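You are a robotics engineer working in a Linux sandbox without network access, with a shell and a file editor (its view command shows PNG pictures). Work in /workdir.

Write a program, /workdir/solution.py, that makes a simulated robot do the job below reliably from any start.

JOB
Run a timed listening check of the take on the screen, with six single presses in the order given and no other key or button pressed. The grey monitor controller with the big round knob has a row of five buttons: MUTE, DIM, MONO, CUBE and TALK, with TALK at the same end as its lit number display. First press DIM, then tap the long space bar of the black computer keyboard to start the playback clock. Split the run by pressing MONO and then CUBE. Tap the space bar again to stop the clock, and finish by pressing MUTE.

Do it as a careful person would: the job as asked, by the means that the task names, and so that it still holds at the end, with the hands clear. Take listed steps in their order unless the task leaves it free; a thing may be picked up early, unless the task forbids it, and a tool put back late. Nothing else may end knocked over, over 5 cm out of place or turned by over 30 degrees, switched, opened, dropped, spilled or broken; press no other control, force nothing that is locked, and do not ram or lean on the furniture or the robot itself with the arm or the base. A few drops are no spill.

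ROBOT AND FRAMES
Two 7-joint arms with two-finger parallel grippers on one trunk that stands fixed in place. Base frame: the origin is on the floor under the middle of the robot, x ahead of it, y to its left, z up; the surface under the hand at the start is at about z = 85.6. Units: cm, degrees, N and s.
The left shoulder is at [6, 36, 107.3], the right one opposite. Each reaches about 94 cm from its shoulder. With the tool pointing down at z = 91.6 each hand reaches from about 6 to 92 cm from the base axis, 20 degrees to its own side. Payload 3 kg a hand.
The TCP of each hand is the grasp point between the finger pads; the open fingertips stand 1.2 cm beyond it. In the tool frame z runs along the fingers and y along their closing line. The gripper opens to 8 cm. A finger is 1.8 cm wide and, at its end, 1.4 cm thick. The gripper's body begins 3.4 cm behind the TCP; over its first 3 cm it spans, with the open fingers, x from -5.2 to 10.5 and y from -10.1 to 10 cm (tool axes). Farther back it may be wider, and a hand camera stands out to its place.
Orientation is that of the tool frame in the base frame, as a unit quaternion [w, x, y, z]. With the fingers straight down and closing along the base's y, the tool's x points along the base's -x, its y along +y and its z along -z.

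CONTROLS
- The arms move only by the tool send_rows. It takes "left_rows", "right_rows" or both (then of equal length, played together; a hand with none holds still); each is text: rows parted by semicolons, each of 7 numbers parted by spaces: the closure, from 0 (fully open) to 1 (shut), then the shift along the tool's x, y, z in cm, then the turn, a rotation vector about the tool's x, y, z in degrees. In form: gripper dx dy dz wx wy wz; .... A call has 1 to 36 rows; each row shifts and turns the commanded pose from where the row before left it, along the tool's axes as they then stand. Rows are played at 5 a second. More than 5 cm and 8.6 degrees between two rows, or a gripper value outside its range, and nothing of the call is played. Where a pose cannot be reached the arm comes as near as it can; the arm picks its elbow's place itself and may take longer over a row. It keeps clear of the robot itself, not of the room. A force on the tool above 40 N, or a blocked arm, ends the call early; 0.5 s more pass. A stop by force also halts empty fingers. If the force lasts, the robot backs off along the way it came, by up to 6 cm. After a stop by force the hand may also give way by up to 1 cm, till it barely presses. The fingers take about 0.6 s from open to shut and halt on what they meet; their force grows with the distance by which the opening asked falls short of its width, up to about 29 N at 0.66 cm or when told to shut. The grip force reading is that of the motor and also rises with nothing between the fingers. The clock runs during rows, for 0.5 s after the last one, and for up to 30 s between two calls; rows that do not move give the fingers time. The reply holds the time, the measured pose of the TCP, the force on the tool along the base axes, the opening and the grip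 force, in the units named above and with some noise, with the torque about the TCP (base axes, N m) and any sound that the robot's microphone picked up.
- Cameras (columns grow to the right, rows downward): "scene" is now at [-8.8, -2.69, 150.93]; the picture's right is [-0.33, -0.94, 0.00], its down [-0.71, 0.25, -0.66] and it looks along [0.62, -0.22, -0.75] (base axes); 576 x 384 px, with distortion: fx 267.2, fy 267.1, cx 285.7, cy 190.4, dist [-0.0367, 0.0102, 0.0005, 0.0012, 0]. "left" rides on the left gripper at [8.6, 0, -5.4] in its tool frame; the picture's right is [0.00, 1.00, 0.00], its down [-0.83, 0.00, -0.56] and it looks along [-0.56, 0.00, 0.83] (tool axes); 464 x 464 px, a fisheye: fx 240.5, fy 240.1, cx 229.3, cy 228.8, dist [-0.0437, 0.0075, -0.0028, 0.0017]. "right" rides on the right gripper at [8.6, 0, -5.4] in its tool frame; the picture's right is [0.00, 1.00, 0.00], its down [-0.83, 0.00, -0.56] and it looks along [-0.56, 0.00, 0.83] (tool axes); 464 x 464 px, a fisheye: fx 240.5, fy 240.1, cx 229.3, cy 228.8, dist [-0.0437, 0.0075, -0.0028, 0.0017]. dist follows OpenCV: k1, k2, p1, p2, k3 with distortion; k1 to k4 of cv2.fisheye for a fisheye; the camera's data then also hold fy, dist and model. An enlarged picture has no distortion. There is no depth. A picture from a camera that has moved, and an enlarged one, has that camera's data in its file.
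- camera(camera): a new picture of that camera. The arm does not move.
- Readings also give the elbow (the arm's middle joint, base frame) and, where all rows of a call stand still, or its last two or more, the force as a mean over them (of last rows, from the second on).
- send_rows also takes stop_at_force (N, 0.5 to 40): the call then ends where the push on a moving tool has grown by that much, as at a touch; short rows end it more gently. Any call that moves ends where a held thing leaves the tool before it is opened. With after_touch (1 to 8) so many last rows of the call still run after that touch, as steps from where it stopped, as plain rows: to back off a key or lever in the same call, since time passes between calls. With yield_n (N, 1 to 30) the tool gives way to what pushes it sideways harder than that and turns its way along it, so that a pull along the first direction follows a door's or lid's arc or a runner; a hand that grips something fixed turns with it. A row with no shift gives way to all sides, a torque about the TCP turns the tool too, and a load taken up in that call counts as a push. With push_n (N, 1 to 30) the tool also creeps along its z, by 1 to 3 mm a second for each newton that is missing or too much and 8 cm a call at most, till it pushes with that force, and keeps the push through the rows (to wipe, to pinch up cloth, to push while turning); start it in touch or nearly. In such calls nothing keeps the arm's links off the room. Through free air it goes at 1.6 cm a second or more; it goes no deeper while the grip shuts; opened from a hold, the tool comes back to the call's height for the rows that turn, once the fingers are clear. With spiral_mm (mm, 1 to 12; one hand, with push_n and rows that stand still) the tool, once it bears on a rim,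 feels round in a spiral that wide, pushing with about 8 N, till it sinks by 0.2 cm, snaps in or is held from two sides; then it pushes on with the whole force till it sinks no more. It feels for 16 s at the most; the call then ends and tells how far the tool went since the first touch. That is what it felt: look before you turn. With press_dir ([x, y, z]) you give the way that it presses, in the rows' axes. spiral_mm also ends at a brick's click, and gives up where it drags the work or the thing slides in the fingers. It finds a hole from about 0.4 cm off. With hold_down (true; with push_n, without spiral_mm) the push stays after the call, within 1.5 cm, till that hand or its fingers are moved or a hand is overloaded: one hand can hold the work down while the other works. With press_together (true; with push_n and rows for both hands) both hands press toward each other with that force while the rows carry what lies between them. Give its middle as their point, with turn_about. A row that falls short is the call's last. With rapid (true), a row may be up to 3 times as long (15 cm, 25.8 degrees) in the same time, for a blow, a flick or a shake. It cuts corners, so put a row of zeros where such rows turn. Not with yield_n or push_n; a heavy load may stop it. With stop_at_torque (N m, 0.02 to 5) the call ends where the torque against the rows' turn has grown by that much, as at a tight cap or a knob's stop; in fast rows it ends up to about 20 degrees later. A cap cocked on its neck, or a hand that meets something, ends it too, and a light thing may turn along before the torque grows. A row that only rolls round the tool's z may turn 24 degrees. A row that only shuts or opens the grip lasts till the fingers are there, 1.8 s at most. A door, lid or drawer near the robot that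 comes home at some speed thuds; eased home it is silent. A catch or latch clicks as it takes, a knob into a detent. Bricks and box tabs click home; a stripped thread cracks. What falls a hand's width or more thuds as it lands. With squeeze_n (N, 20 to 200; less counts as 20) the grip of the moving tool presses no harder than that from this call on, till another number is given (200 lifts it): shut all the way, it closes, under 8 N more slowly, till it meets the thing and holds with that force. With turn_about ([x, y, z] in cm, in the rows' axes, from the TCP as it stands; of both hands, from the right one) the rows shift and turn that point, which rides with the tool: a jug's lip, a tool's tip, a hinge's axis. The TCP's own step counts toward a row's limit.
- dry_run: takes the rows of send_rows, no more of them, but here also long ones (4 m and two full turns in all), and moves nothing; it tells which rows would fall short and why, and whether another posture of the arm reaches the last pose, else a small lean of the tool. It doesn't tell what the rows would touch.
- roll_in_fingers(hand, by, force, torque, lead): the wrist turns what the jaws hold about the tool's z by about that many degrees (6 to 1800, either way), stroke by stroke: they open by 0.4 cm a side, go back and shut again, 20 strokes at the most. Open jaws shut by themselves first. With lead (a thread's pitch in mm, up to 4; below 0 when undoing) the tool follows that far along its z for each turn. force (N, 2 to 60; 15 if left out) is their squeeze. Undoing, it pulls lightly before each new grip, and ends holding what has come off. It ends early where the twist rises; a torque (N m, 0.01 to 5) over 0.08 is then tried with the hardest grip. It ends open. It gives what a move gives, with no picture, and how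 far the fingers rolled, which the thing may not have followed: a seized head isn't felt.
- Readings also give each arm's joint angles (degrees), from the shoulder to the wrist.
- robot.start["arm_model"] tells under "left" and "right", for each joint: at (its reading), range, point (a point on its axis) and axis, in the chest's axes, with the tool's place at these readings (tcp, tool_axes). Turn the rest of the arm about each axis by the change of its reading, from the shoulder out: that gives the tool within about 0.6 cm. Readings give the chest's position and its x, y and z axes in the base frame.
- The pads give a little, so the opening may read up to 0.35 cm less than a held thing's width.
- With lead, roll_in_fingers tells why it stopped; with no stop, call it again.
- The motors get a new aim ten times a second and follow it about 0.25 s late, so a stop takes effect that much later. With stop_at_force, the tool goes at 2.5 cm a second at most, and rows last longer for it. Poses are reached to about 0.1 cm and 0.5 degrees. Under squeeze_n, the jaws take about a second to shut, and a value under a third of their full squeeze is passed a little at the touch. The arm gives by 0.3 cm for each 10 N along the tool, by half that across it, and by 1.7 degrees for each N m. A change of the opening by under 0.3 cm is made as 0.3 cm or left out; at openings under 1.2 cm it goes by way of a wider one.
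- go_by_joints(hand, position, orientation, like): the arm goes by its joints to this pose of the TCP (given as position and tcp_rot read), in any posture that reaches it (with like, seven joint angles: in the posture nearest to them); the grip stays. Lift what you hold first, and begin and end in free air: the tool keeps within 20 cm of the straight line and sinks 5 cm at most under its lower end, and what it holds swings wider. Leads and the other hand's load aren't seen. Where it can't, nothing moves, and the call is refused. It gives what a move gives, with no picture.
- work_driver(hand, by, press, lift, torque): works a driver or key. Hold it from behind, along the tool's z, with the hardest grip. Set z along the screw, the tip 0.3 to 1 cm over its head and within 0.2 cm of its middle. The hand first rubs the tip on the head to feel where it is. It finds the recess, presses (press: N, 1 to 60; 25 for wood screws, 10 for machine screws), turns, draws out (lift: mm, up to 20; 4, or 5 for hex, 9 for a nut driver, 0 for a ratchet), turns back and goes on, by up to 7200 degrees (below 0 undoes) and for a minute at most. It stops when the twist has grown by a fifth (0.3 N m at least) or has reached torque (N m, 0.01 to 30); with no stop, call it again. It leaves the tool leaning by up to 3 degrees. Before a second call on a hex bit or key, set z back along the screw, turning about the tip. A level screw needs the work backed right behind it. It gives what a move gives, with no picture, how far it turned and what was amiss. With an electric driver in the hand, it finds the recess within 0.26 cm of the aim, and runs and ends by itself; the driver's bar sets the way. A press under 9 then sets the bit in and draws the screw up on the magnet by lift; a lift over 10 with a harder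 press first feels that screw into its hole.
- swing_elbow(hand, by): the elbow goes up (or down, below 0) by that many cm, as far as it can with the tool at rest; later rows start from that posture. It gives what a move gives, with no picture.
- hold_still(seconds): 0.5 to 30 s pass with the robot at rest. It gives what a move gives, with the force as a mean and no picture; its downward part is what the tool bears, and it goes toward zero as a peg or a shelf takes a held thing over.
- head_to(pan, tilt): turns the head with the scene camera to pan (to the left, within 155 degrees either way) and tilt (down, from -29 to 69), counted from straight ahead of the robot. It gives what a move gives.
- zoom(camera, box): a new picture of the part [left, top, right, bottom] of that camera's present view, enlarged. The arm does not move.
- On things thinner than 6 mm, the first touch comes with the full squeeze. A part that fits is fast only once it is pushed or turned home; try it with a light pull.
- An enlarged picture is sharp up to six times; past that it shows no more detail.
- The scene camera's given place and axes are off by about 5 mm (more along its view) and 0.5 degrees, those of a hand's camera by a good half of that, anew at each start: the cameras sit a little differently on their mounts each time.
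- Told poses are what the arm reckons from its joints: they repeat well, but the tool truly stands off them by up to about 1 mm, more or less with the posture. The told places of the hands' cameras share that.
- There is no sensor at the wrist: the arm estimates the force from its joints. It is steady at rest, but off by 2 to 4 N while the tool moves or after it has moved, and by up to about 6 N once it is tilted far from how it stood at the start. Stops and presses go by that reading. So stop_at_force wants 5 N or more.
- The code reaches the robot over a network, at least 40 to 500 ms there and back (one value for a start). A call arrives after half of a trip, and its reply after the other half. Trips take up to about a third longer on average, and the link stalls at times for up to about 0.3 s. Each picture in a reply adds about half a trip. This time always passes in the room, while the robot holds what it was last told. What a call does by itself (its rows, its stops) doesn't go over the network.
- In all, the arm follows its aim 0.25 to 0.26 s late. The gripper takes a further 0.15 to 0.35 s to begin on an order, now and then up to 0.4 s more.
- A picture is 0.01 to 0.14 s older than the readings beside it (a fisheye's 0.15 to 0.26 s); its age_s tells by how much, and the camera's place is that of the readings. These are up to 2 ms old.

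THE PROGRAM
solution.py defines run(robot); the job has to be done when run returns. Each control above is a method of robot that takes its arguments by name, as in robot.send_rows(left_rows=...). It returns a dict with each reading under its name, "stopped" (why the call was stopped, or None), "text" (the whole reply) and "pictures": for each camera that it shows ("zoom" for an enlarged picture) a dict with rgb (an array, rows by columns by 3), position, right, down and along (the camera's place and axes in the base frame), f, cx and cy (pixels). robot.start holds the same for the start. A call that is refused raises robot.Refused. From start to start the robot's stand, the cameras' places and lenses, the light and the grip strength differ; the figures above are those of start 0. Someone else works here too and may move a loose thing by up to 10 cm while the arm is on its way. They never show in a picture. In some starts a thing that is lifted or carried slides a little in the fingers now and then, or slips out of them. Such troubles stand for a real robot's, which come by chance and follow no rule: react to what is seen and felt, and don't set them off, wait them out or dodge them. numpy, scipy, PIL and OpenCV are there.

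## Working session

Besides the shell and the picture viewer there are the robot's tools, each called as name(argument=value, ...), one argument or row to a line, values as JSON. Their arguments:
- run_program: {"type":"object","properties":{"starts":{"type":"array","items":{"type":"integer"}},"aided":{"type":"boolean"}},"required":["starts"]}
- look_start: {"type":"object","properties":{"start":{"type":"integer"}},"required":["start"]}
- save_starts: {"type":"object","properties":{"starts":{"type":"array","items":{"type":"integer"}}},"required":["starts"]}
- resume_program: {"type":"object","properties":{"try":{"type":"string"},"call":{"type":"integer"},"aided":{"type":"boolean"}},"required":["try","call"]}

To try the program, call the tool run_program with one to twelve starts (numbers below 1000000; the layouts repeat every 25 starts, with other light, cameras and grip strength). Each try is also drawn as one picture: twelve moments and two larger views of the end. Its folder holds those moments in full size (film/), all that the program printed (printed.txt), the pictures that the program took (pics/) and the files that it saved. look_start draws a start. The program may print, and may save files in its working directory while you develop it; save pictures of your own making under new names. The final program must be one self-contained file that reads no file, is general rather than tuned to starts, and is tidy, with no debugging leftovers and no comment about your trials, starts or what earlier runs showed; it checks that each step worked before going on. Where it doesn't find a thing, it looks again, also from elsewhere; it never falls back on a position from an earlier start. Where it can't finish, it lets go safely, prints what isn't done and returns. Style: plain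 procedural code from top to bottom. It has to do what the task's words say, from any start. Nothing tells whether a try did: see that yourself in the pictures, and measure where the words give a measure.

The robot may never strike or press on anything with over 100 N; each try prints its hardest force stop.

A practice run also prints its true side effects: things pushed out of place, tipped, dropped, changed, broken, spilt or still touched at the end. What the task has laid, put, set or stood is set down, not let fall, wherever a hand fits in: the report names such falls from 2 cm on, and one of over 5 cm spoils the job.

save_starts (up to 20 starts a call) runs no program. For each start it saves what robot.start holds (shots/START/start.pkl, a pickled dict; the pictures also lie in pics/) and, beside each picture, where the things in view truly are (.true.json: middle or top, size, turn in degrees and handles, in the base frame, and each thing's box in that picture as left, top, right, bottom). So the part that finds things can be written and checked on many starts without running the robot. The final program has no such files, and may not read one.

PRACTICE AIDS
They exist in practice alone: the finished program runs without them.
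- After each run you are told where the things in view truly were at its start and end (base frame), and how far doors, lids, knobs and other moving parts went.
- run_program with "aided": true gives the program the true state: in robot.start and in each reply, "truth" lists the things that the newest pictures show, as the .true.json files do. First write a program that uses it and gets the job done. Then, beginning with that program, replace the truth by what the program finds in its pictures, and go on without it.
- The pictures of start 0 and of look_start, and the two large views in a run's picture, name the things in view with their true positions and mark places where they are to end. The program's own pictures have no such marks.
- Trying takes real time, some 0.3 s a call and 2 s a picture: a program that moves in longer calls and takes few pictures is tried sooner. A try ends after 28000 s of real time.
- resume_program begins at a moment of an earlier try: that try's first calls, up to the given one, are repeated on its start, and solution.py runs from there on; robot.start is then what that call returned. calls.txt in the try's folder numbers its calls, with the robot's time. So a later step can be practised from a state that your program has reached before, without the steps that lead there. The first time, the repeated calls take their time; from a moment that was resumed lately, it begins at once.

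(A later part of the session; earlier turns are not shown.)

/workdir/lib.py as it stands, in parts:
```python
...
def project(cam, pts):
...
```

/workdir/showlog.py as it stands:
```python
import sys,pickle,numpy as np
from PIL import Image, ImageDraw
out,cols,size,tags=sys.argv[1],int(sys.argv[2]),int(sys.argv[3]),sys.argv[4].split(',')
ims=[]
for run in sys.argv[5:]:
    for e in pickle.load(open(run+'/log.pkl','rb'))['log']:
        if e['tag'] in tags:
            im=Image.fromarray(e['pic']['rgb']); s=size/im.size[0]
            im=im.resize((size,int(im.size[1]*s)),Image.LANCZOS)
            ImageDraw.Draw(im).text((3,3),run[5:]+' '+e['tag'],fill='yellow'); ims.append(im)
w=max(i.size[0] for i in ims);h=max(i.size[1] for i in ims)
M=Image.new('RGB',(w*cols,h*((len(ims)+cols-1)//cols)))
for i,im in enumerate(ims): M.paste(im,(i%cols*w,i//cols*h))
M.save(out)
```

View /workdir/start0/pics/000_scene.png

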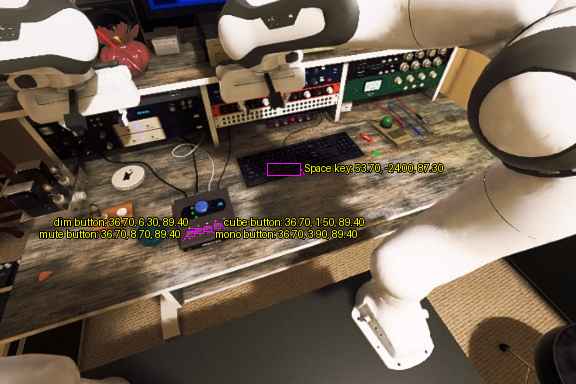

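```bash
cd /workdir && python showlog.py /tmp/a.png 3 576 scene,scenez,room,screen runs/006_start0 runs/006_start1 && python showlog.py /tmp/b.png 4 464 kb,ctl,kb_hover runs/006_start0 runs/006_start1 && python - <<'E'
import pickle
d=pickle.load(open('runs/006_start0/log.pkl','rb'))
for e in d['log']:
    print(e['tag'], e.get('box'), e.get('pose',[None])[0], {k:(v if k!='rgb' else v.shape) for k,v in e['pic'].items() if k in('rgb','f','cx','cy','model')})
print(d['T'])
E
```

```text
scene None None {'f': 267.2, 'cx': 285.7, 'cy': 190.4, 'model': 'radial', 'rgb': (384, 576, 3)}
scenez None None {'f': 505.0, 'cx': 260.7, 'cy': 173.5, 'rgb': (384, 576, 3)}
room None None {'f': 267.2, 'cx': 285.7, 'cy': 190.4, 'model': 'radial', 'rgb': (384, 576, 3)}
kb [165.  75. 388. 298.] [ 55.66 -28.04 101.48] {'f': 345.7, 'cx': 114.5, 'cy': 338.3, 'rgb': (464, 464, 3)}
kb [ 76.  75. 298. 296.] [ 55.67 -20.03 101.72] {'f': 354.2, 'cx': 338.3, 'cy': 340.5, 'rgb': (464, 464, 3)}
ctl [134.  46. 326. 237.] [ 42.51   3.84 103.72] {'f': 407.4, 'cx': 229.7, 'cy': 445.9, 'rgb': (464, 464, 3)}
ctl [110.  34. 350. 274.] [40.62  7.4  99.54] {'f': 291.6, 'cx': 230.0, 'cy': 390.0, 'rgb': (464, 464, 3)}
ctl [112.  34. 351. 273.] [35.07  5.92 99.62] {'f': 293.0, 'cx': 226.0, 'cy': 392.1, 'rgb': (464, 464, 3)}
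ctl [ 95.  29. 367. 300.] [38.72  7.92 97.55] {'f': 237.7, 'cx': 227.5, 'cy': 361.5, 'rgb': (464, 464, 3)}
before [ 93. 185. 233. 325.] [33.77  6.25 93.37] {'f': 647.9, 'cx': 453.2, 'cy': 140.2, 'rgb': (464, 464, 3)}
before_t [154. 247. 171. 264.] [33.77  6.25 93.37] {'f': 1731.0, 'cx': 730.5, 'cy': 31.6, 'rgb': (464, 464, 3)}
after [ 92. 184. 233. 325.] [33.79  6.33 93.35] {'f': 641.8, 'cx': 453.3, 'cy': 142.4, 'rgb': (464, 464, 3)}
after_t [153. 246. 171. 264.] [33.79  6.33 93.35] {'f': 1731.0, 'cx': 734.9, 'cy': 35.5, 'rgb': (464, 464, 3)}
kb_hover [ 78. 101. 383. 406.] [ 54.11 -24.    91.81] {'f': 222.8, 'cx': 228.9, 'cy': 178.4, 'rgb': (464, 464, 3)}
screen None None {'f': 762.2, 'cx': 188.7, 'cy': 265.5, 'rgb': (384, 576, 3)}
before [ 92. 184. 233. 326.] [33.84  3.96 93.31] {'f': 640.8, 'cx': 453.3, 'cy': 140.7, 'rgb': (464, 464, 3)}
before_t [154. 246. 171. 264.] [33.84  3.96 93.31] {'f': 1731.0, 'cx': 730.5, 'cy': 35.5, 'rgb': (464, 464, 3)}
after [ 91. 184. 232. 324.] [33.73  3.9  93.4 ] {'f': 640.8, 'cx': 456.2, 'cy': 144.3, 'rgb': (464, 464, 3)}
after_t [153. 245. 170. 263.] [33.73  3.9  93.4 ] {'f': 1731.0, 'cx': 738.3, 'cy': 42.3, 'rgb': (464, 464, 3)}
before [ 93. 184. 234. 325.] [33.86  1.56 93.37] {'f': 643.9, 'cx': 450.4, 'cy': 142.4, 'rgb': (464, 464, 3)}
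before_t [154. 246. 172. 263.] [33.86  1.56 93.37] {'f': 1731.0, 'cx': 726.6, 'cy': 39.4, 'rgb': (464, 464, 3)}
after [ 91. 184. 232. 325.] [33.77  1.51 93.35] {'f': 639.8, 'cx': 456.2, 'cy': 142.4, 'rgb': (464, 464, 3)}
after_t [153. 246. 171. 264.] [33.77  1.51 93.35] {'f': 1731.0, 'cx': 734.9, 'cy': 35.5, 'rgb': (464, 464, 3)}
kb_hover [ 79. 103. 382. 407.] [ 54.02 -24.    91.82] {'f': 224.1, 'cx': 228.9, 'cy': 175.2, 'rgb': (464, 464, 3)}
screen None None {'f': 762.2, 'cx': 188.7, 'cy': 265.5, 'rgb': (384, 576, 3)}
before [ 92. 184. 233. 325.] [33.82  8.72 93.41] {'f': 641.8, 'cx': 453.3, 'cy': 142.4, 'rgb': (464, 464, 3)}
before_t [154. 246. 172. 263.] [33.82  8.72 93.41] {'f': 1731.0, 'cx': 726.6, 'cy': 39.4, 'rgb': (464, 464, 3)}
after [ 92. 183. 232. 323.] [33.73  8.74 93.42] {'f': 647.9, 'cx': 456.1, 'cy': 147.2, 'rgb': (464, 464, 3)}
after_t [153. 244. 171. 262.] [33.73  8.74 93.42] {'f': 1731.0, 'cx': 734.4, 'cy': 50.1, 'rgb': (464, 464, 3)}
{'dim button': {'name': 'dim button', 'centre': [36.7, 6.3, 89.4], 'handles': [[36.6, 6.3, 89.6]], 'moves': 'slides', 'axis': [0.18, 0.0, -0.98], 'now': -0.0, 'shut_open': [0.0, 0.2]}, 'Space key': {'name': 'Space key', 'centre': [53.7, -24.0, 87.3], 'handles': [[53.7, -24.0, 87.6]], 'moves': 'slides', 'axis': [0.0, 0.0, -1.0], 'now': -0.0, 'shut_open': [0.0, 0.3]}, 'mono button': {'name': 'mono button', 'centre': [36.7, 3.9, 89.4], 'handles': [[36.6, 3.9, 89.6]], 'moves': 'slides', 'axis': [0.18, 0.0, -0.98], 'now': -0.0, 'shut_open': [0.0, 0.2]}, 'cube button': {'name': 'cube button', 'centre': [36.7, 1.5, 89.4], 'handles': [[36.6, 1.5, 89.6]], 'moves': 'slides', 'axis': [0.18, 0.0, -0.98], 'now': -0.0, 'shut_open': [0.0, 0.2]}, 'mute button': {'name': 'mute button', 'centre': [36.7, 8.7, 89.4], 'handles': [[36.6, 8.7, 89.6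]], 'moves': 'slides', 'axis': [0.18, 0.0, -0.98], 'now': -0.0, 'shut_open': [0.0, 0.2]}, 'upper equaliser input knob': {'name': 'upper equaliser input knob', 'centre': [74.5, -15.5, 109.4], 'handles': [[74.2, -15.5, 109.4]], 'moves': 'turns', 'axis': [1.0, 0.0, 0.0], 'pivot': [75.4, -15.5, 109.4], 'now': 0.0, 'shut_open': [-135.0, 135.0]}, 'power sequencer amp button': {'name': 'power sequencer amp button', 'centre': [75.2, 20.6, 108.8], 'handles': [[75.0, 20.6, 108.8]], 'moves': 'slides', 'axis': [1.0, 0.0, 0.0], 'now': -0.0, 'shut_open': [0.0, 0.2]}, 'power sequencer valve button': {'name': 'power sequencer valve button', 'centre': [75.2, 22.7, 108.8], 'handles': [[75.0, 22.7, 108.8]], 'moves': 'slides', 'axis': [1.0, 0.0, 0.0], 'now': -0.0, 'shut_open': [0.0, 0.2]}, 'upper equaliser gain knob': {'name': 'upper equaliser gain knob', 'centre': [74.5, -23.7, 109.5], 'handles': [[74.2, -23.7, 109.4]], 'moves': 'turns', 'axis': [1.0, 0.0, 0.0], 'pivot': [75.4, -23.7, 109.4], 'now': -68.0, 'shut_open': [-135.0, 135.0]}, 'power sequencer rack button': {'name': 'power sequencer rack button', 'centre': [75.2, 24.8, 108.8], 'handles': [[75.0, 24.8, 108.8]], 'moves': 'slides', 'axis': [1.0, 0.0, 0.0], 'now': -0.0, 'shut_open': [0.0, 0.2]}, 'upper equaliser line button': {'name': 'upper equaliser line button', 'centre': [75.2, -18.5, 108.8], 'handles': [[74.9, -18.5, 108.8]], 'moves': 'slides', 'axis': [1.0, 0.0, 0.0], 'now': -0.0, 'shut_open': [0.0, 0.2]}, 'upper equaliser phase button': {'name': 'upper equaliser phase button', 'centre': [75.2, -20.2, 108.8], 'handles': [[74.9, -20.2, 108.8]], 'moves': 'slides', 'axis': [1.0, 0.0, 0.0], 'now': -0.0, 'shut_open': [0.0, 0.2]}, 'power sequencer desk button': {'name': 'power sequencer desk button', 'centre': [75.2, 26.9, 108.8], 'handles':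 [[75.0, 26.9, 108.8]], 'moves': 'slides', 'axis': [1.0, 0.0, 0.0], 'now': -0.0, 'shut_open': [0.0, 0.2]}, 'lower equaliser input knob': {'name': 'lower equaliser input knob', 'centre': [74.5, -15.5, 105.2], 'handles': [[74.2, -15.5, 105.2]], 'moves': 'turns', 'axis': [1.0, 0.0, 0.0], 'pivot': [75.4, -15.5, 105.2], 'now': -68.0, 'shut_open': [-135.0, 135.0]}, 'lower equaliser gain knob': {'name': 'lower equaliser gain knob', 'centre': [74.5, -23.7, 105.1], 'handles': [[74.2, -23.7, 105.2]], 'moves': 'turns', 'axis': [1.0, 0.0, 0.0], 'pivot': [75.4, -23.7, 105.2], 'now': 0.0, 'shut_open': [-135.0, 135.0]}, 'upper equaliser low knob': {'name': 'upper equaliser low knob', 'centre': [74.5, -27.7, 109.4], 'handles': [[74.2, -27.7, 109.4]], 'moves': 'turns', 'axis': [1.0, 0.0, 0.0], 'pivot': [75.4, -27.7, 109.4], 'now': 0.0, 'shut_open': [-135.0, 135.0]}}
```

View /tmp/a.png

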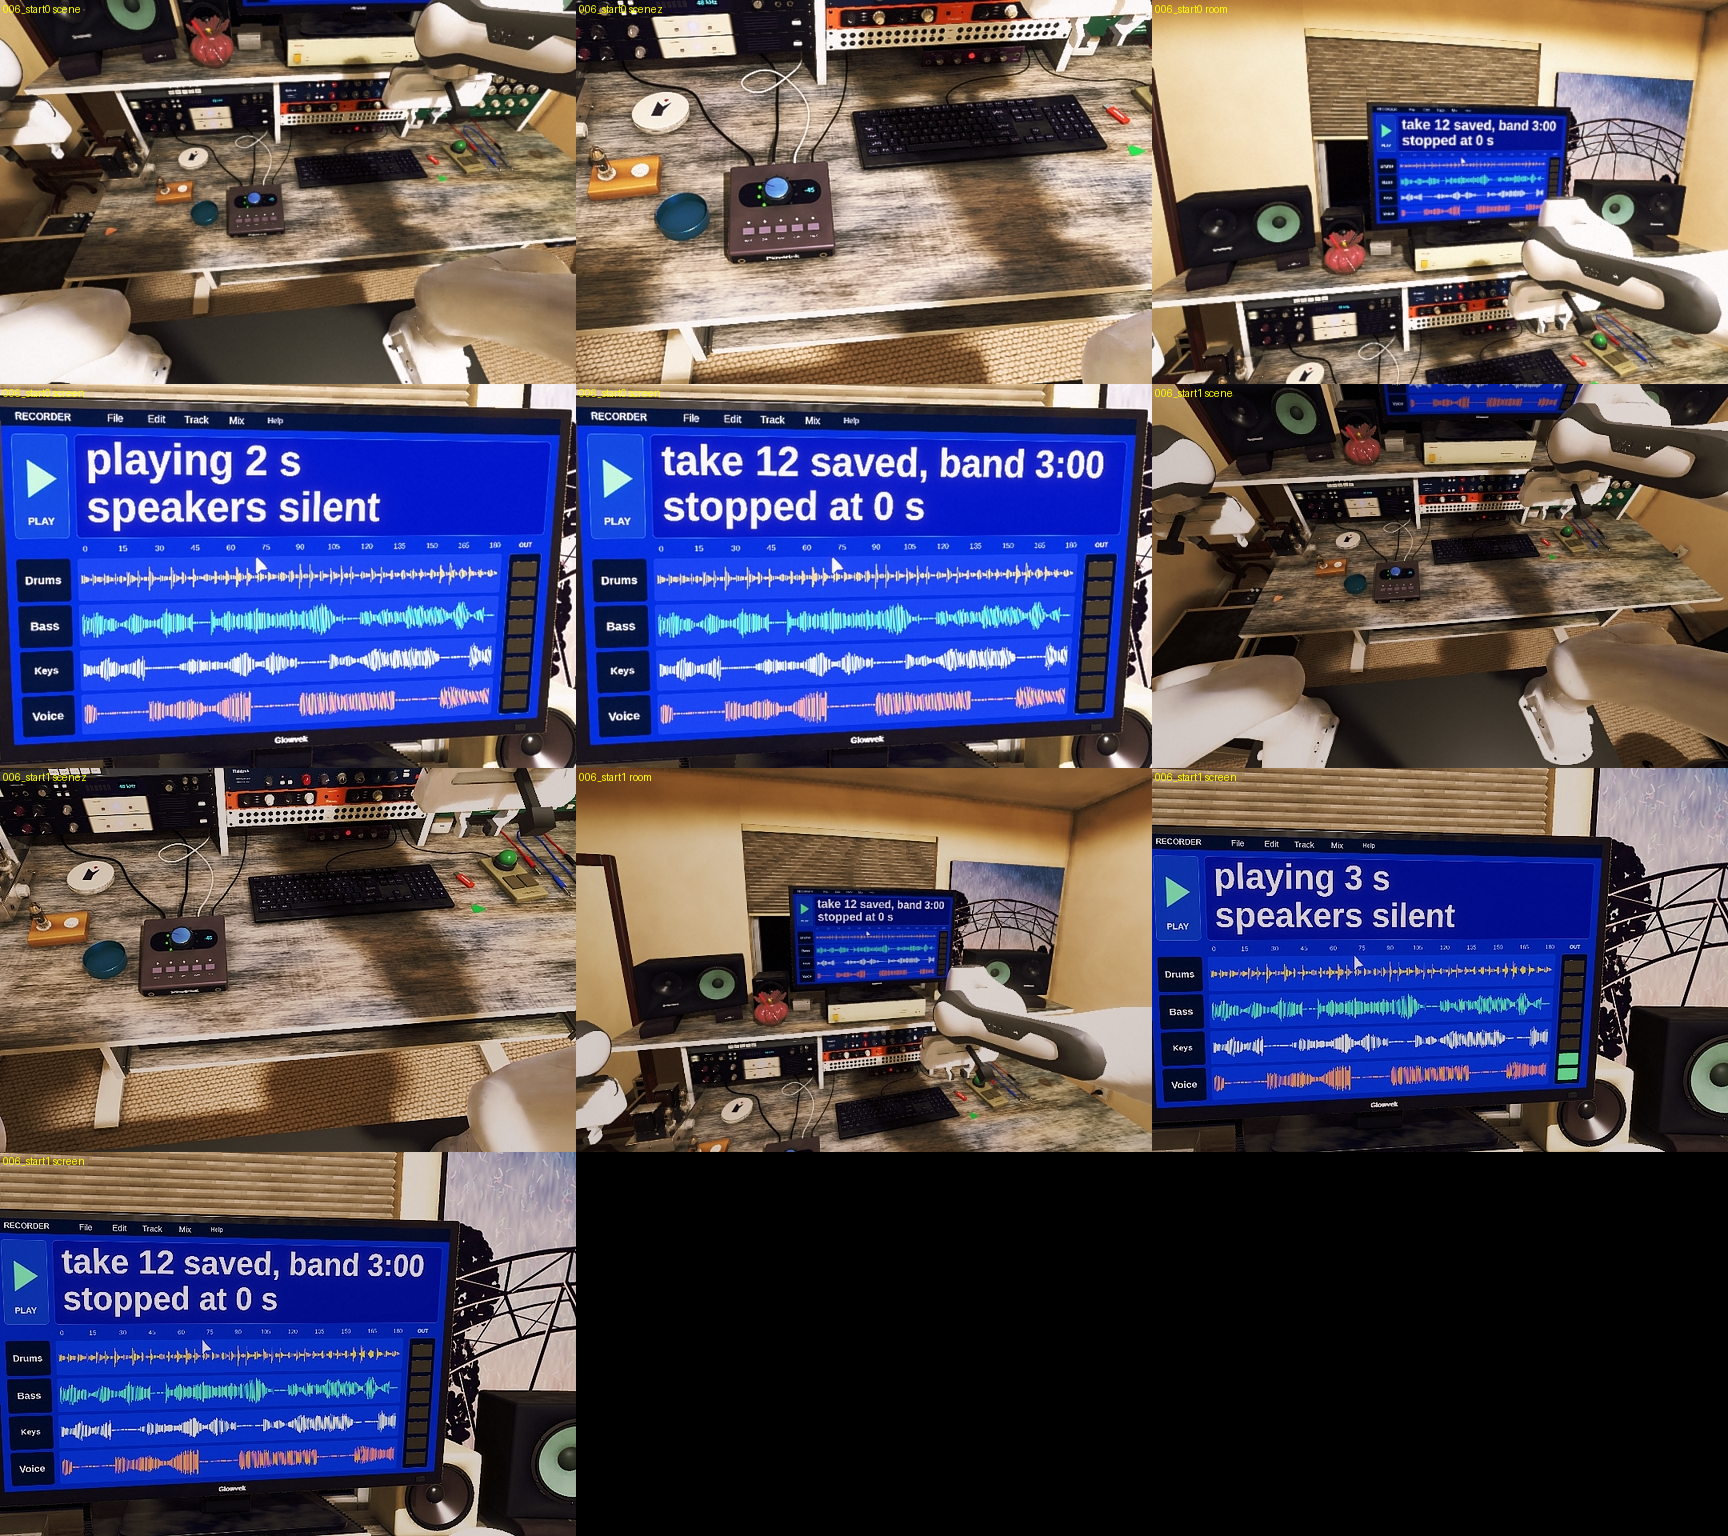

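View /tmp/b.png

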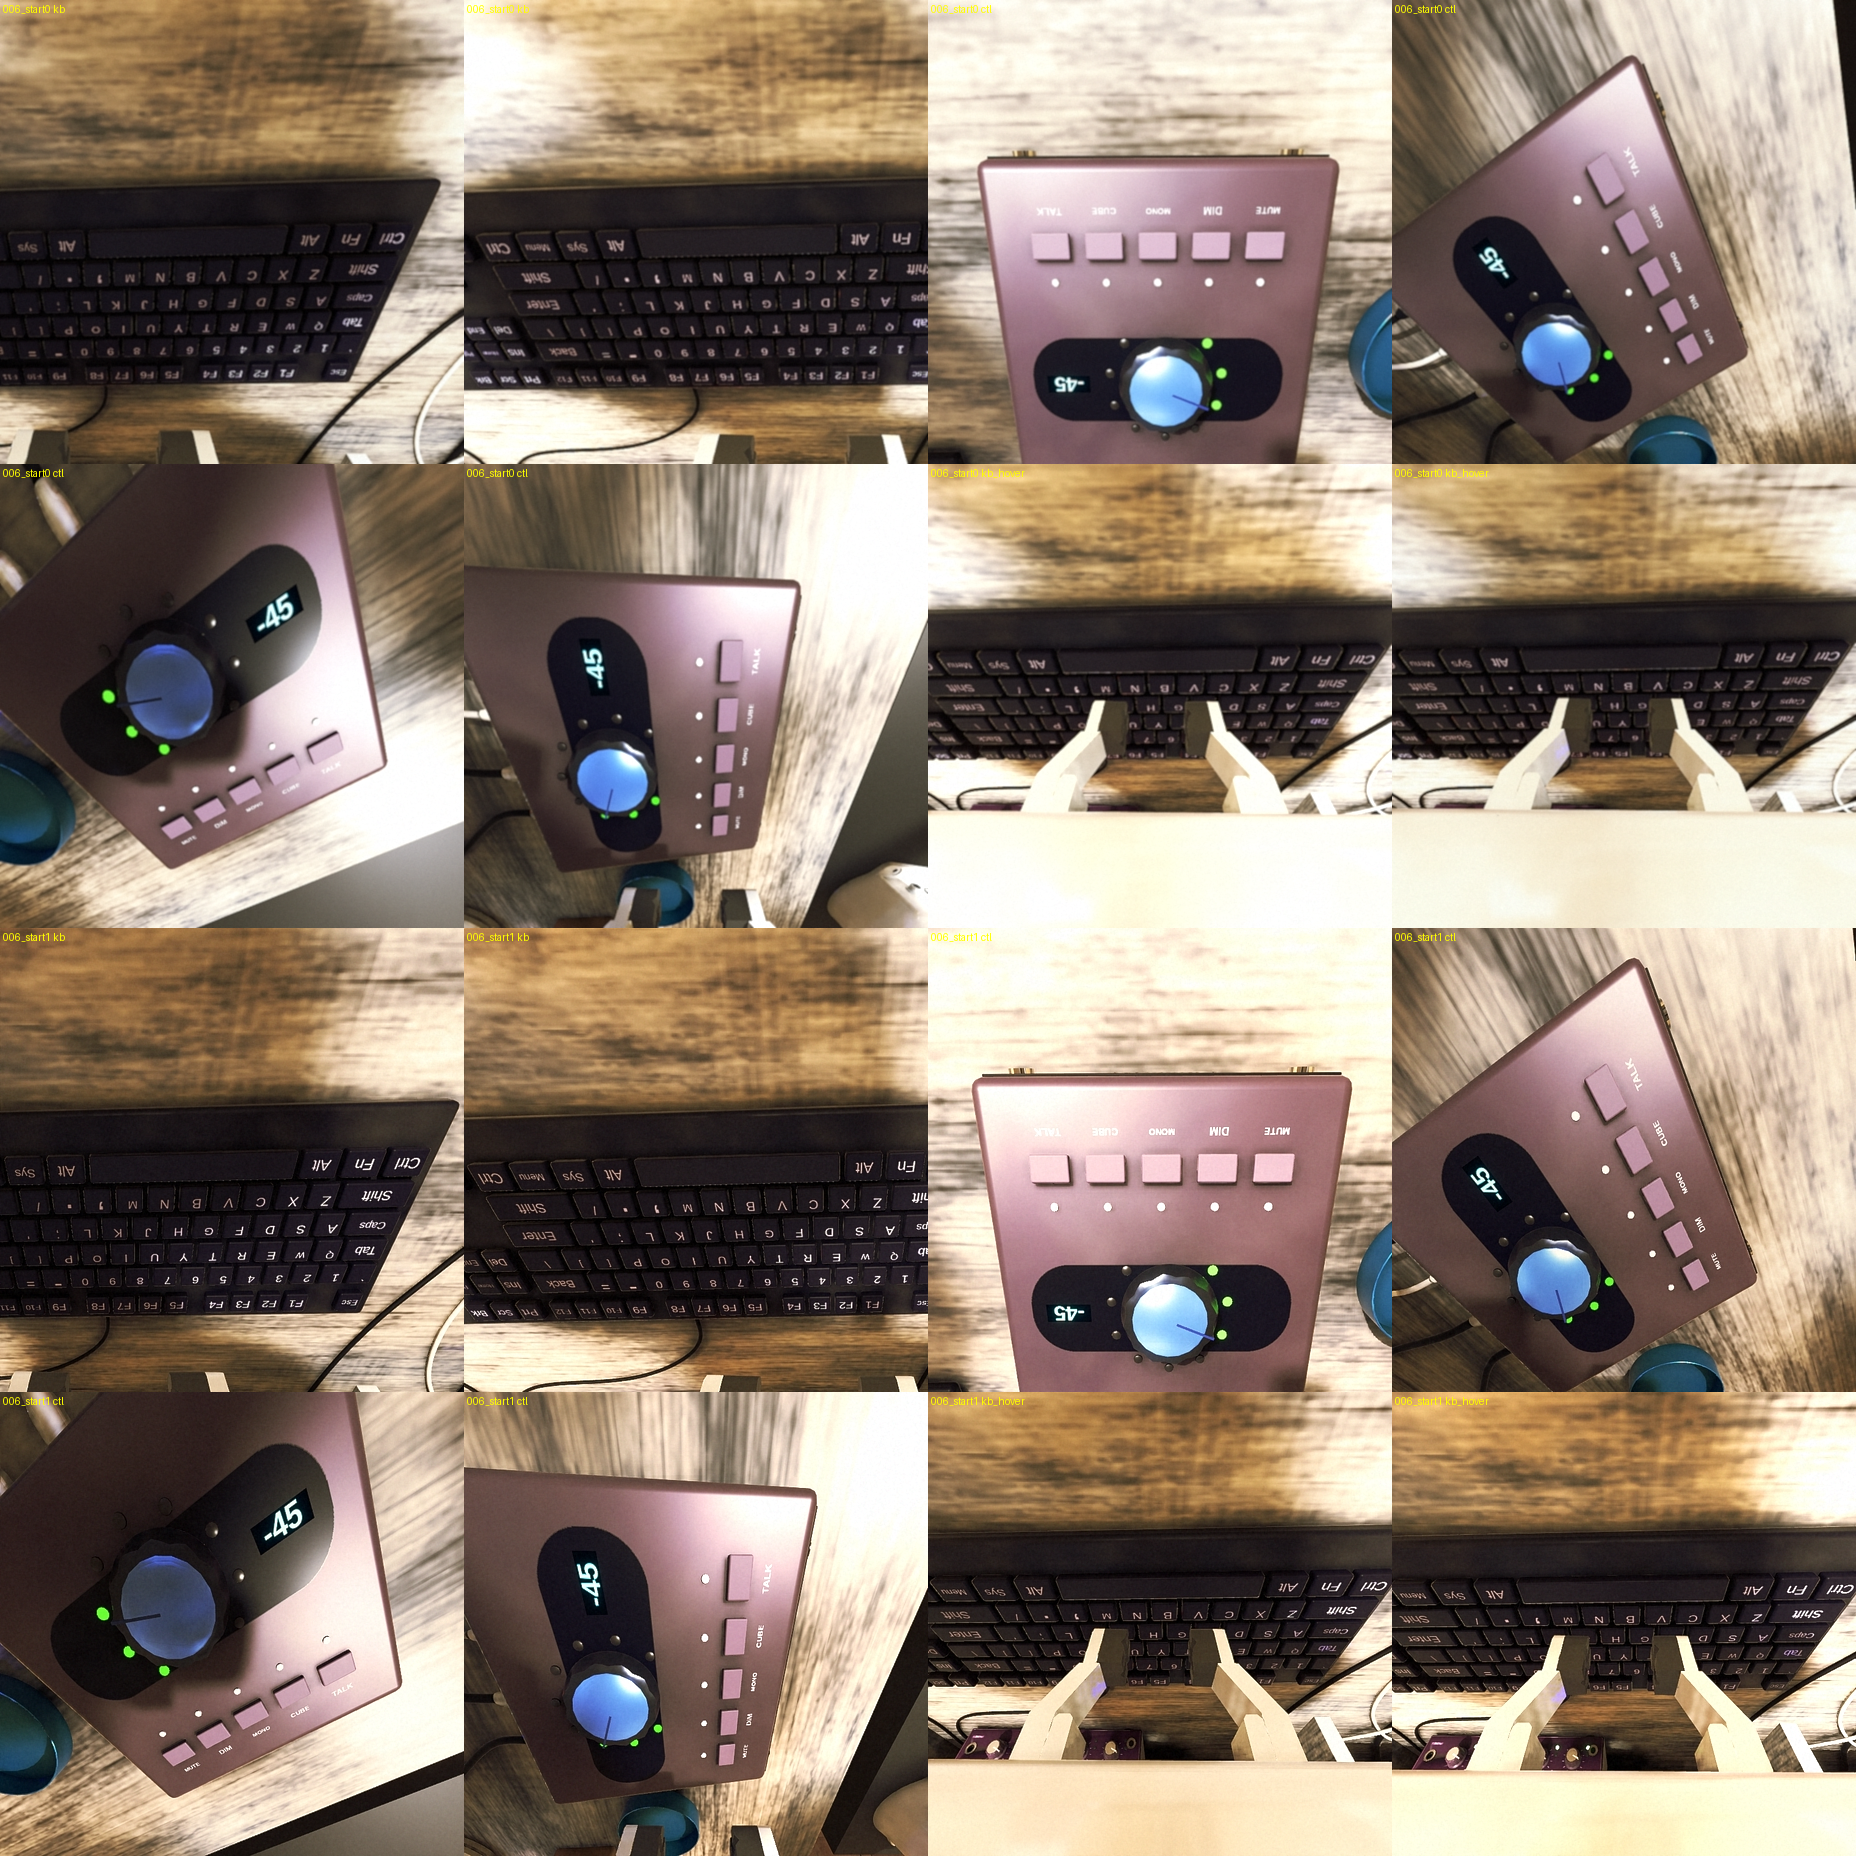

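```bash
cd /workdir && cat > t1.py <<'E'
import pickle, numpy as np, cv2, json
from lib import project
from PIL import Image
def top(pic, z, k=3):
    x=np.arange(80,15,-1/k); y=np.arange(45,-60,-1/k)
    X,Y=np.meshgrid(x,y,indexing='ij')
    uv=project(pic,np.stack([X,Y,0*X+z],-1).reshape(-1,3)).reshape(*X.shape,2).astype(np.float32)
    return cv2.remap(pic['rgb'],uv[...,0],uv[...,1],cv2.INTER_LINEAR)
ims=[]
for n in range(25):
    s=pickle.load(open(f'shots/{n}/start.pkl','rb'))
    ims.append(top(s['pictures']['scene'],89.5))
print(s.keys()); print(s['pictures']['scene'].keys()); print(s['text'][:1500])
M=np.vstack([np.hstack(ims[i*5:i*5+5]) for i in range(5)])
Image.fromarray(M).save('/tmp/a.png')
E
python t1.py
```

```text
dict_keys(['stopped', 'text', 'time_s', 'left_position', 'left_tcp_rot', 'left_wrist_force', 'left_moment', 'left_grip_width', 'left_finger_force', 'left_joint angles', 'left_elbow', 'right_position', 'right_tcp_rot', 'right_wrist_force', 'right_moment', 'right_grip_width', 'right_finger_force', 'right_joint angles', 'right_elbow', 'chest position', 'chest axes', 'head pan, tilt', 'pictures', 'arm_model'])
dict_keys(['position', 'right', 'down', 'along', 'f', 'cx', 'cy', 'fy', 'dist', 'model', 'age_s', 'rgb'])
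time_s: 0.0
left_position: [45.58, 26.15, 114.2]
left_tcp_rot: [0.001, 0.001, 1.0, 0.001]
left_wrist_force: [0.0, 0.0, 0.0]
left_moment: [0.0, 0.0, 0.0]
left_grip_width: 8.01
left_finger_force: 0.2
left_joint angles: [5.3, -27.4, 7.5, 135.5, 3.5, 71.7, 10.7]
left_elbow: [-1.4, 35.59, 139.09]
right_position: [53.46, -14.05, 109.42]
right_tcp_rot: [0.0, 0.0, 1.0, 0.0]
right_wrist_force: [0.0, 0.0, 0.0]
right_moment: [0.0, 0.0, 0.0]
right_grip_width: 8.01
right_finger_force: 0.2
right_joint angles: [19.5, -5.2, 5.1, 121.1, 0.5, 64.1, 24.5]
right_elbow: [10.8, -33.49, 139.5]
chest position: [0.0, 0.01, 107.3]
chest axes: [[1.0, -0.0002, 0.0], [0.0002, 1.0, 0.0], [0.0, 0.0, 1.0]]
head pan, tilt: [0.1, 60.4]
```

View /tmp/a.png

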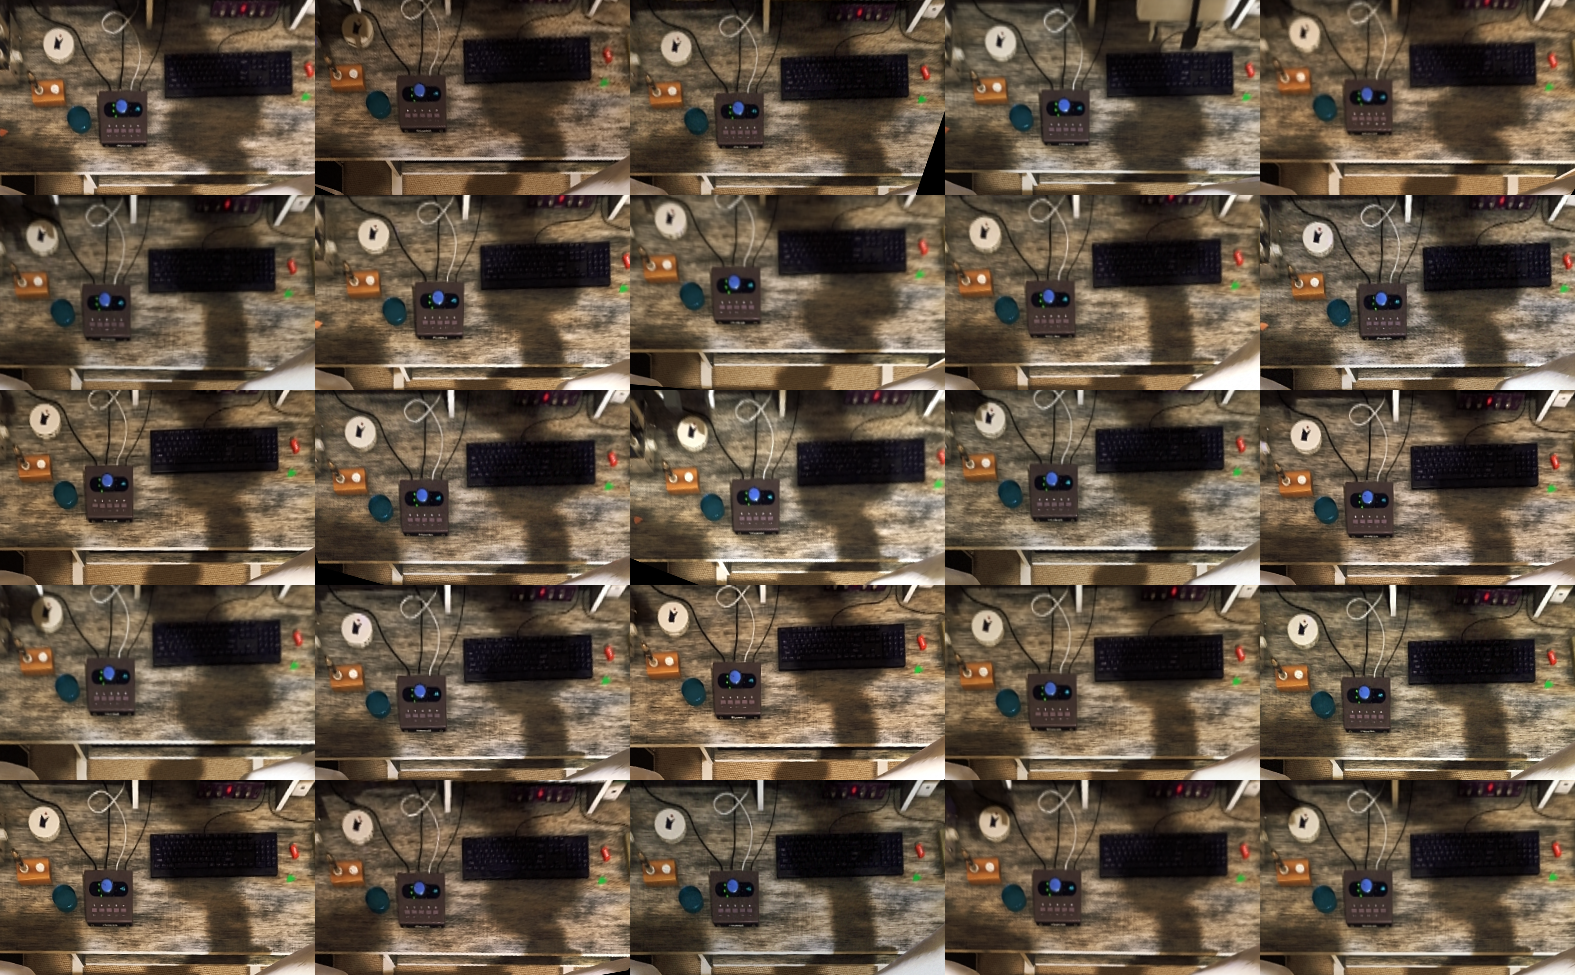

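```bash
cd /workdir && cat > t2.py <<'E'
import pickle, numpy as np, cv2, json, time
from lib import project
from PIL import Image
from scipy.spatial.transform import Rotation as Rot
DESK=85.6
def turn(axis, deg): return Rot.from_euler(axis, deg, degrees=True).as_matrix()
def flat_view(pic, origin, axes, half, per_cm):
    a, b = (np.arange(-round(h * per_cm), round(h * per_cm) + 1) / per_cm for h in half)
    points = origin + a[:, None, None] * axes[:, 0] + b[None, :, None] * axes[:, 1]
    uv = project(pic, points.reshape(-1, 3)).reshape(len(a), len(b), 2).astype(np.float32)
    return cv2.remap(pic['rgb'].astype(np.float32), uv, None, cv2.INTER_LINEAR, borderMode=cv2.BORDER_REPLICATE)
CONTROLLER = (4, (11, 11), [((-0.5, 0), (9, 8), (70, 55, 55)), ((2.5, 0), (2.2, 6.2), (12, 12, 20)), ((3.3, 0), (1.7, 1.7), (85, 115, 200))])
KEYBOARD = (2, (9.5, 24), [((0, 0), (7, 21.5), (15, 13, 22))])
def sketch(thing, yaw, per_cm):
    _, half, patches = thing
    n = round(np.hypot(*half) * per_cm)
    xy = np.stack(np.mgrid[-n:n + 1, -n:n + 1], -1) / per_cm @ turn('z', yaw)[:2, :2]
    image = np.full((2 * n + 1, 2 * n + 1, 3), (115, 95, 70), np.float32)
    for middle, size, colour in patches:
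        image[(abs(xy - middle) <= size).all(-1)] = colour
    return image, (abs(xy) <= half).all(-1).astype(np.float32)
def feat(rgb):
    l=np.log(rgb+15); m=l.mean(2,keepdims=True)
    return (l-m)*3+m
def match(pic, thing, per_cm=2):
    origin=np.array([50,0,DESK+thing[0]]); half=(55,85)
    v=feat(flat_view(pic,origin,np.eye(3),half,per_cm))
    best=[]
    for yaw in range(-60,61,6):
        t,m=sketch(thing,yaw,per_cm)
        s=np.nan_to_num(cv2.matchTemplate(v,feat(t),cv2.TM_CCOEFF_NORMED,mask=m),nan=0,posinf=0,neginf=0)
        best.append(s)
    S=np.array(best); S[S>1]=0
    k,i,j=np.unravel_index(S.argmax(),S.shape)
    sc=S.max(); S[:,max(i-20,0):i+20,max(j-20,0):j+20]=0
    return round(sc,2), origin[:2]+(np.array([i,j])+len(t)//2)/per_cm-half, -60+6*k, round(S.max(),2)
for n in range(25):
    s=pickle.load(open(f'shots/{n}/start.pkl','rb'))
    T={t['name']:t for t in json.load(open(f'shots/{n}/pics/000_scene.true.json'))['things']} if 0 else None
    t0=time.time()
    print(n,match(s['pictures']['scene'],CONTROLLER),match(s['pictures']['scene'],KEYBOARD),round(time.time()-t0,2))
E
python t2.py; head -c 600 shots/0/pics/000_scene.true.json
```

```text
0 (np.float32(0.72), array([41.,  4.]), np.int64(0), np.float32(0.44)) (np.float32(0.79), array([ 57. , -31.5]), np.int64(0), np.float32(0.44)) 8.57
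1 (np.float32(0.71), array([46. ,  9.5]), np.int64(6), np.float32(0.45)) (np.float32(0.8), array([ 62., -26.]), np.int64(0), np.float32(0.41)) 8.31
2 (np.float32(0.72), array([40.5,  8.5]), np.int64(0), np.float32(0.43)) (np.float32(0.79), array([ 56., -27.]), np.int64(0), np.float32(0.48)) 8.54
3 (np.float32(0.73), array([41.5,  5. ]), np.int64(0), np.float32(0.42)) (np.float32(0.78), array([ 57. , -30.5]), np.int64(0), np.float32(0.46)) 8.49
4 (np.float32(0.73), array([45.,  9.]), np.int64(0), np.float32(0.45)) (np.float32(0.82), array([ 60.5, -26.5]), np.int64(0), np.float32(0.44)) 9.0
5 (np.float32(0.72), array([41.5, 10. ]), np.int64(0), np.float32(0.42)) (np.float32(0.81), array([ 57., -26.]), np.int64(0), np.float32(0.43)) 8.99
6 (np.float32(0.72), array([42.,  4.]), np.int64(0), np.float32(0.42)) (np.float32(0.77), array([ 58.5, -32.5]), np.int64(0), np.float32(0.45)) 8.8
7 (np.float32(0.7), array([47., 10.]), np.int64(0), np.float32(0.44)) (np.float32(0.79), array([ 63.5, -26. ]), np.int64(0), np.float32(0.43)) 9.01
8 (np.float32(0.72), array([42.5, 10. ]), np.int64(0), np.float32(0.43)) (np.float32(0.78), array([ 59.5, -26. ]), np.int64(0), np.float32(0.43)) 8.86
9 (np.float32(0.71), array([42. ,  4.5]), np.int64(0), np.float32(0.42)) (np.float32(0.76), array([ 58. , -31.5]), np.int64(0), np.float32(0.46)) 8.7
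10 (np.float32(0.73), array([46.,  9.]), np.int64(0), np.float32(0.44)) (np.float32(0.79), array([ 62., -27.]), np.int64(0), np.float32(0.45)) 9.05
11 (np.float32(0.71), array([41.5,  9. ]), np.int64(0), np.float32(0.41)) (np.float32(0.78), array([ 57.5, -27.5]), np.int64(0), np.float32(0.46)) 8.92
12 (np.float32(0.72), array([41.5,  3.5]), np.int64(0), np.float32(0.42)) (np.float32(0.79), array([ 58. , -32.5]), np.int64(0), np.float32(0.46)) 8.55
13 (np.float32(0.71), array([46.5,  9. ]), np.int64(0), np.float32(0.45)) (np.float32(0.78), array([ 62.5, -27. ]), np.int64(0), np.float32(0.4)) 8.33
14 (np.float32(0.72), array([40.5,  8.5]), np.int64(6), np.float32(0.42)) (np.float32(0.79), array([ 56.5, -27. ]), np.int64(0), np.float32(0.44)) 8.57
15 (np.float32(0.7), array([47. ,  8.5]), np.int64(0), np.float32(0.45)) (np.float32(0.8), array([ 63., -28.]), np.int64(0), np.float32(0.44)) 8.48
16 (np.float32(0.72), array([41. ,  9.5]), np.int64(0), np.float32(0.42)) (np.float32(0.78), array([ 57.5, -26.5]), np.int64(0), np.float32(0.47)) 8.72
17 (np.float32(0.71), array([45.5,  9.5]), np.int64(0), np.float32(0.44)) (np.float32(0.78), array([ 61.5, -26. ]), np.int64(0), np.float32(0.41)) 8.62
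18 (np.float32(0.73), array([41.5,  9.5]), np.int64(0), np.float32(0.42)) (np.float32(0.79), array([ 57.5, -27. ]), np.int64(0), np.float32(0.44)) 8.72
19 (np.float32(0.71), array([40.5,  9.5]), np.int64(6), np.float32(0.42)) (np.float32(0.8), array([ 56.5, -26. ]), np.int64(0), np.float32(0.43)) 8.92
20 (np.float32(0.73), array([41.,  9.]), np.int64(0), np.float32(0.42)) (np.float32(0.8), array([ 57., -27.]), np.int64(0), np.float32(0.45)) 9.1
21 (np.float32(0.74), array([40.5, 10. ]), np.int64(0), np.float32(0.45)) (np.float32(0.81), array([ 56., -26.]), np.int64(0), np.float32(0.47)) 9.23
22 (np.float32(0.71), array([41. , 10.5]), np.int64(0), np.float32(0.42)) (np.float32(0.79), array([ 57. , -25.5]), np.int64(0), np.float32(0.45)) 9.25
23 (np.float32(0.73), array([41.5,  8. ]), np.int64(0), np.float32(0.43)) (np.float32(0.82), array([ 57. , -28.5]), np.int64(0), np.float32(0.49)) 8.69
24 (np.float32(0.72), array([41.,  9.]), np.int64(0), np.float32(0.43)) (np.float32(0.77), array([ 57.5, -27.5]), np.int64(0), np.float32(0.45)) 8.74
{"time_s": 0.0, "things": [{"name": "dim button", "centre": [36.7, 6.3, 89.4], "handles": [[36.6, 6.3, 89.6]], "moves": "slides", "axis": [0.18, 0.0, -0.98], "now": -0.0, "shut_open": [0.0, 0.2], "box": [195, 228, 203, 233]}, {"name": "Space key", "centre": [53.7, -24.0, 87.3], "handles": [[53.7, -24.0, 87.6]], "moves": "slides", "axis": [0.0, 0.0, -1.0], "now": -0.0, "shut_open": [0.0, 0.3], "box": [267, 163, 300, 175]}, {"name": "mono button", "centre": [36.7, 3.9, 89.4], "handles": [[36.6, 3.9, 89.6]], "moves": "slides", "axis": [0.18, 0.0, -0.98], "now": -0.0, "shut_open": [0.0, 0.2], "box
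```

```bash
cd /workdir && cat > t3.py <<'E'
import pickle, numpy as np, cv2
from lib import project
from PIL import Image
from scipy.spatial.transform import Rotation as Rot
def turn(axis, deg): return Rot.from_euler(axis, deg, degrees=True).as_matrix()
def flat_view(pic, origin, axes, half, per_cm):
    a, b = (np.arange(-round(h * per_cm), round(h * per_cm) + 1) / per_cm for h in half)
    points = origin + a[:, None, None] * axes[:, 0] + b[None, :, None] * axes[:, 1]
    uv = project(pic, points.reshape(-1, 3)).reshape(len(a), len(b), 2).astype(np.float32)
    return cv2.remap(pic['rgb'].astype(np.float32), uv, None, cv2.INTER_LINEAR, borderMode=cv2.BORDER_REPLICATE)
rows=[];kb=[]
for run in ('006_start0','006_start1'):
    d=pickle.load(open(f'runs/{run}/log.pkl','rb')); T=d['T']
    top=np.array(T['mono button']['handles'][0]); A=turn('y',-10.4)
    rows.append(np.hstack([flat_view(e['pic'],top+A@[2.5,0,-0.35],A,(8,9),24)[::-1,::-1] for e in d['log'] if e['tag']=='ctl']))
    top=np.array(T['Space key']['handles'][0])
    kb.append(np.hstack([255*(flat_view(e['pic'],top+[3,0,0],np.eye(3),(8,18),24)[::-1,::-1]/255)**0.6 for e in d['log'] if e['tag']=='kb']))
w=min(rows[0].shape[1],kb[0].shape[1])
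Image.fromarray(np.vstack([r[:,:w] for r in rows+kb]).astype(np.uint8)).save('/tmp/a.png')
E
python t3.py
```

```text
(no output)
```

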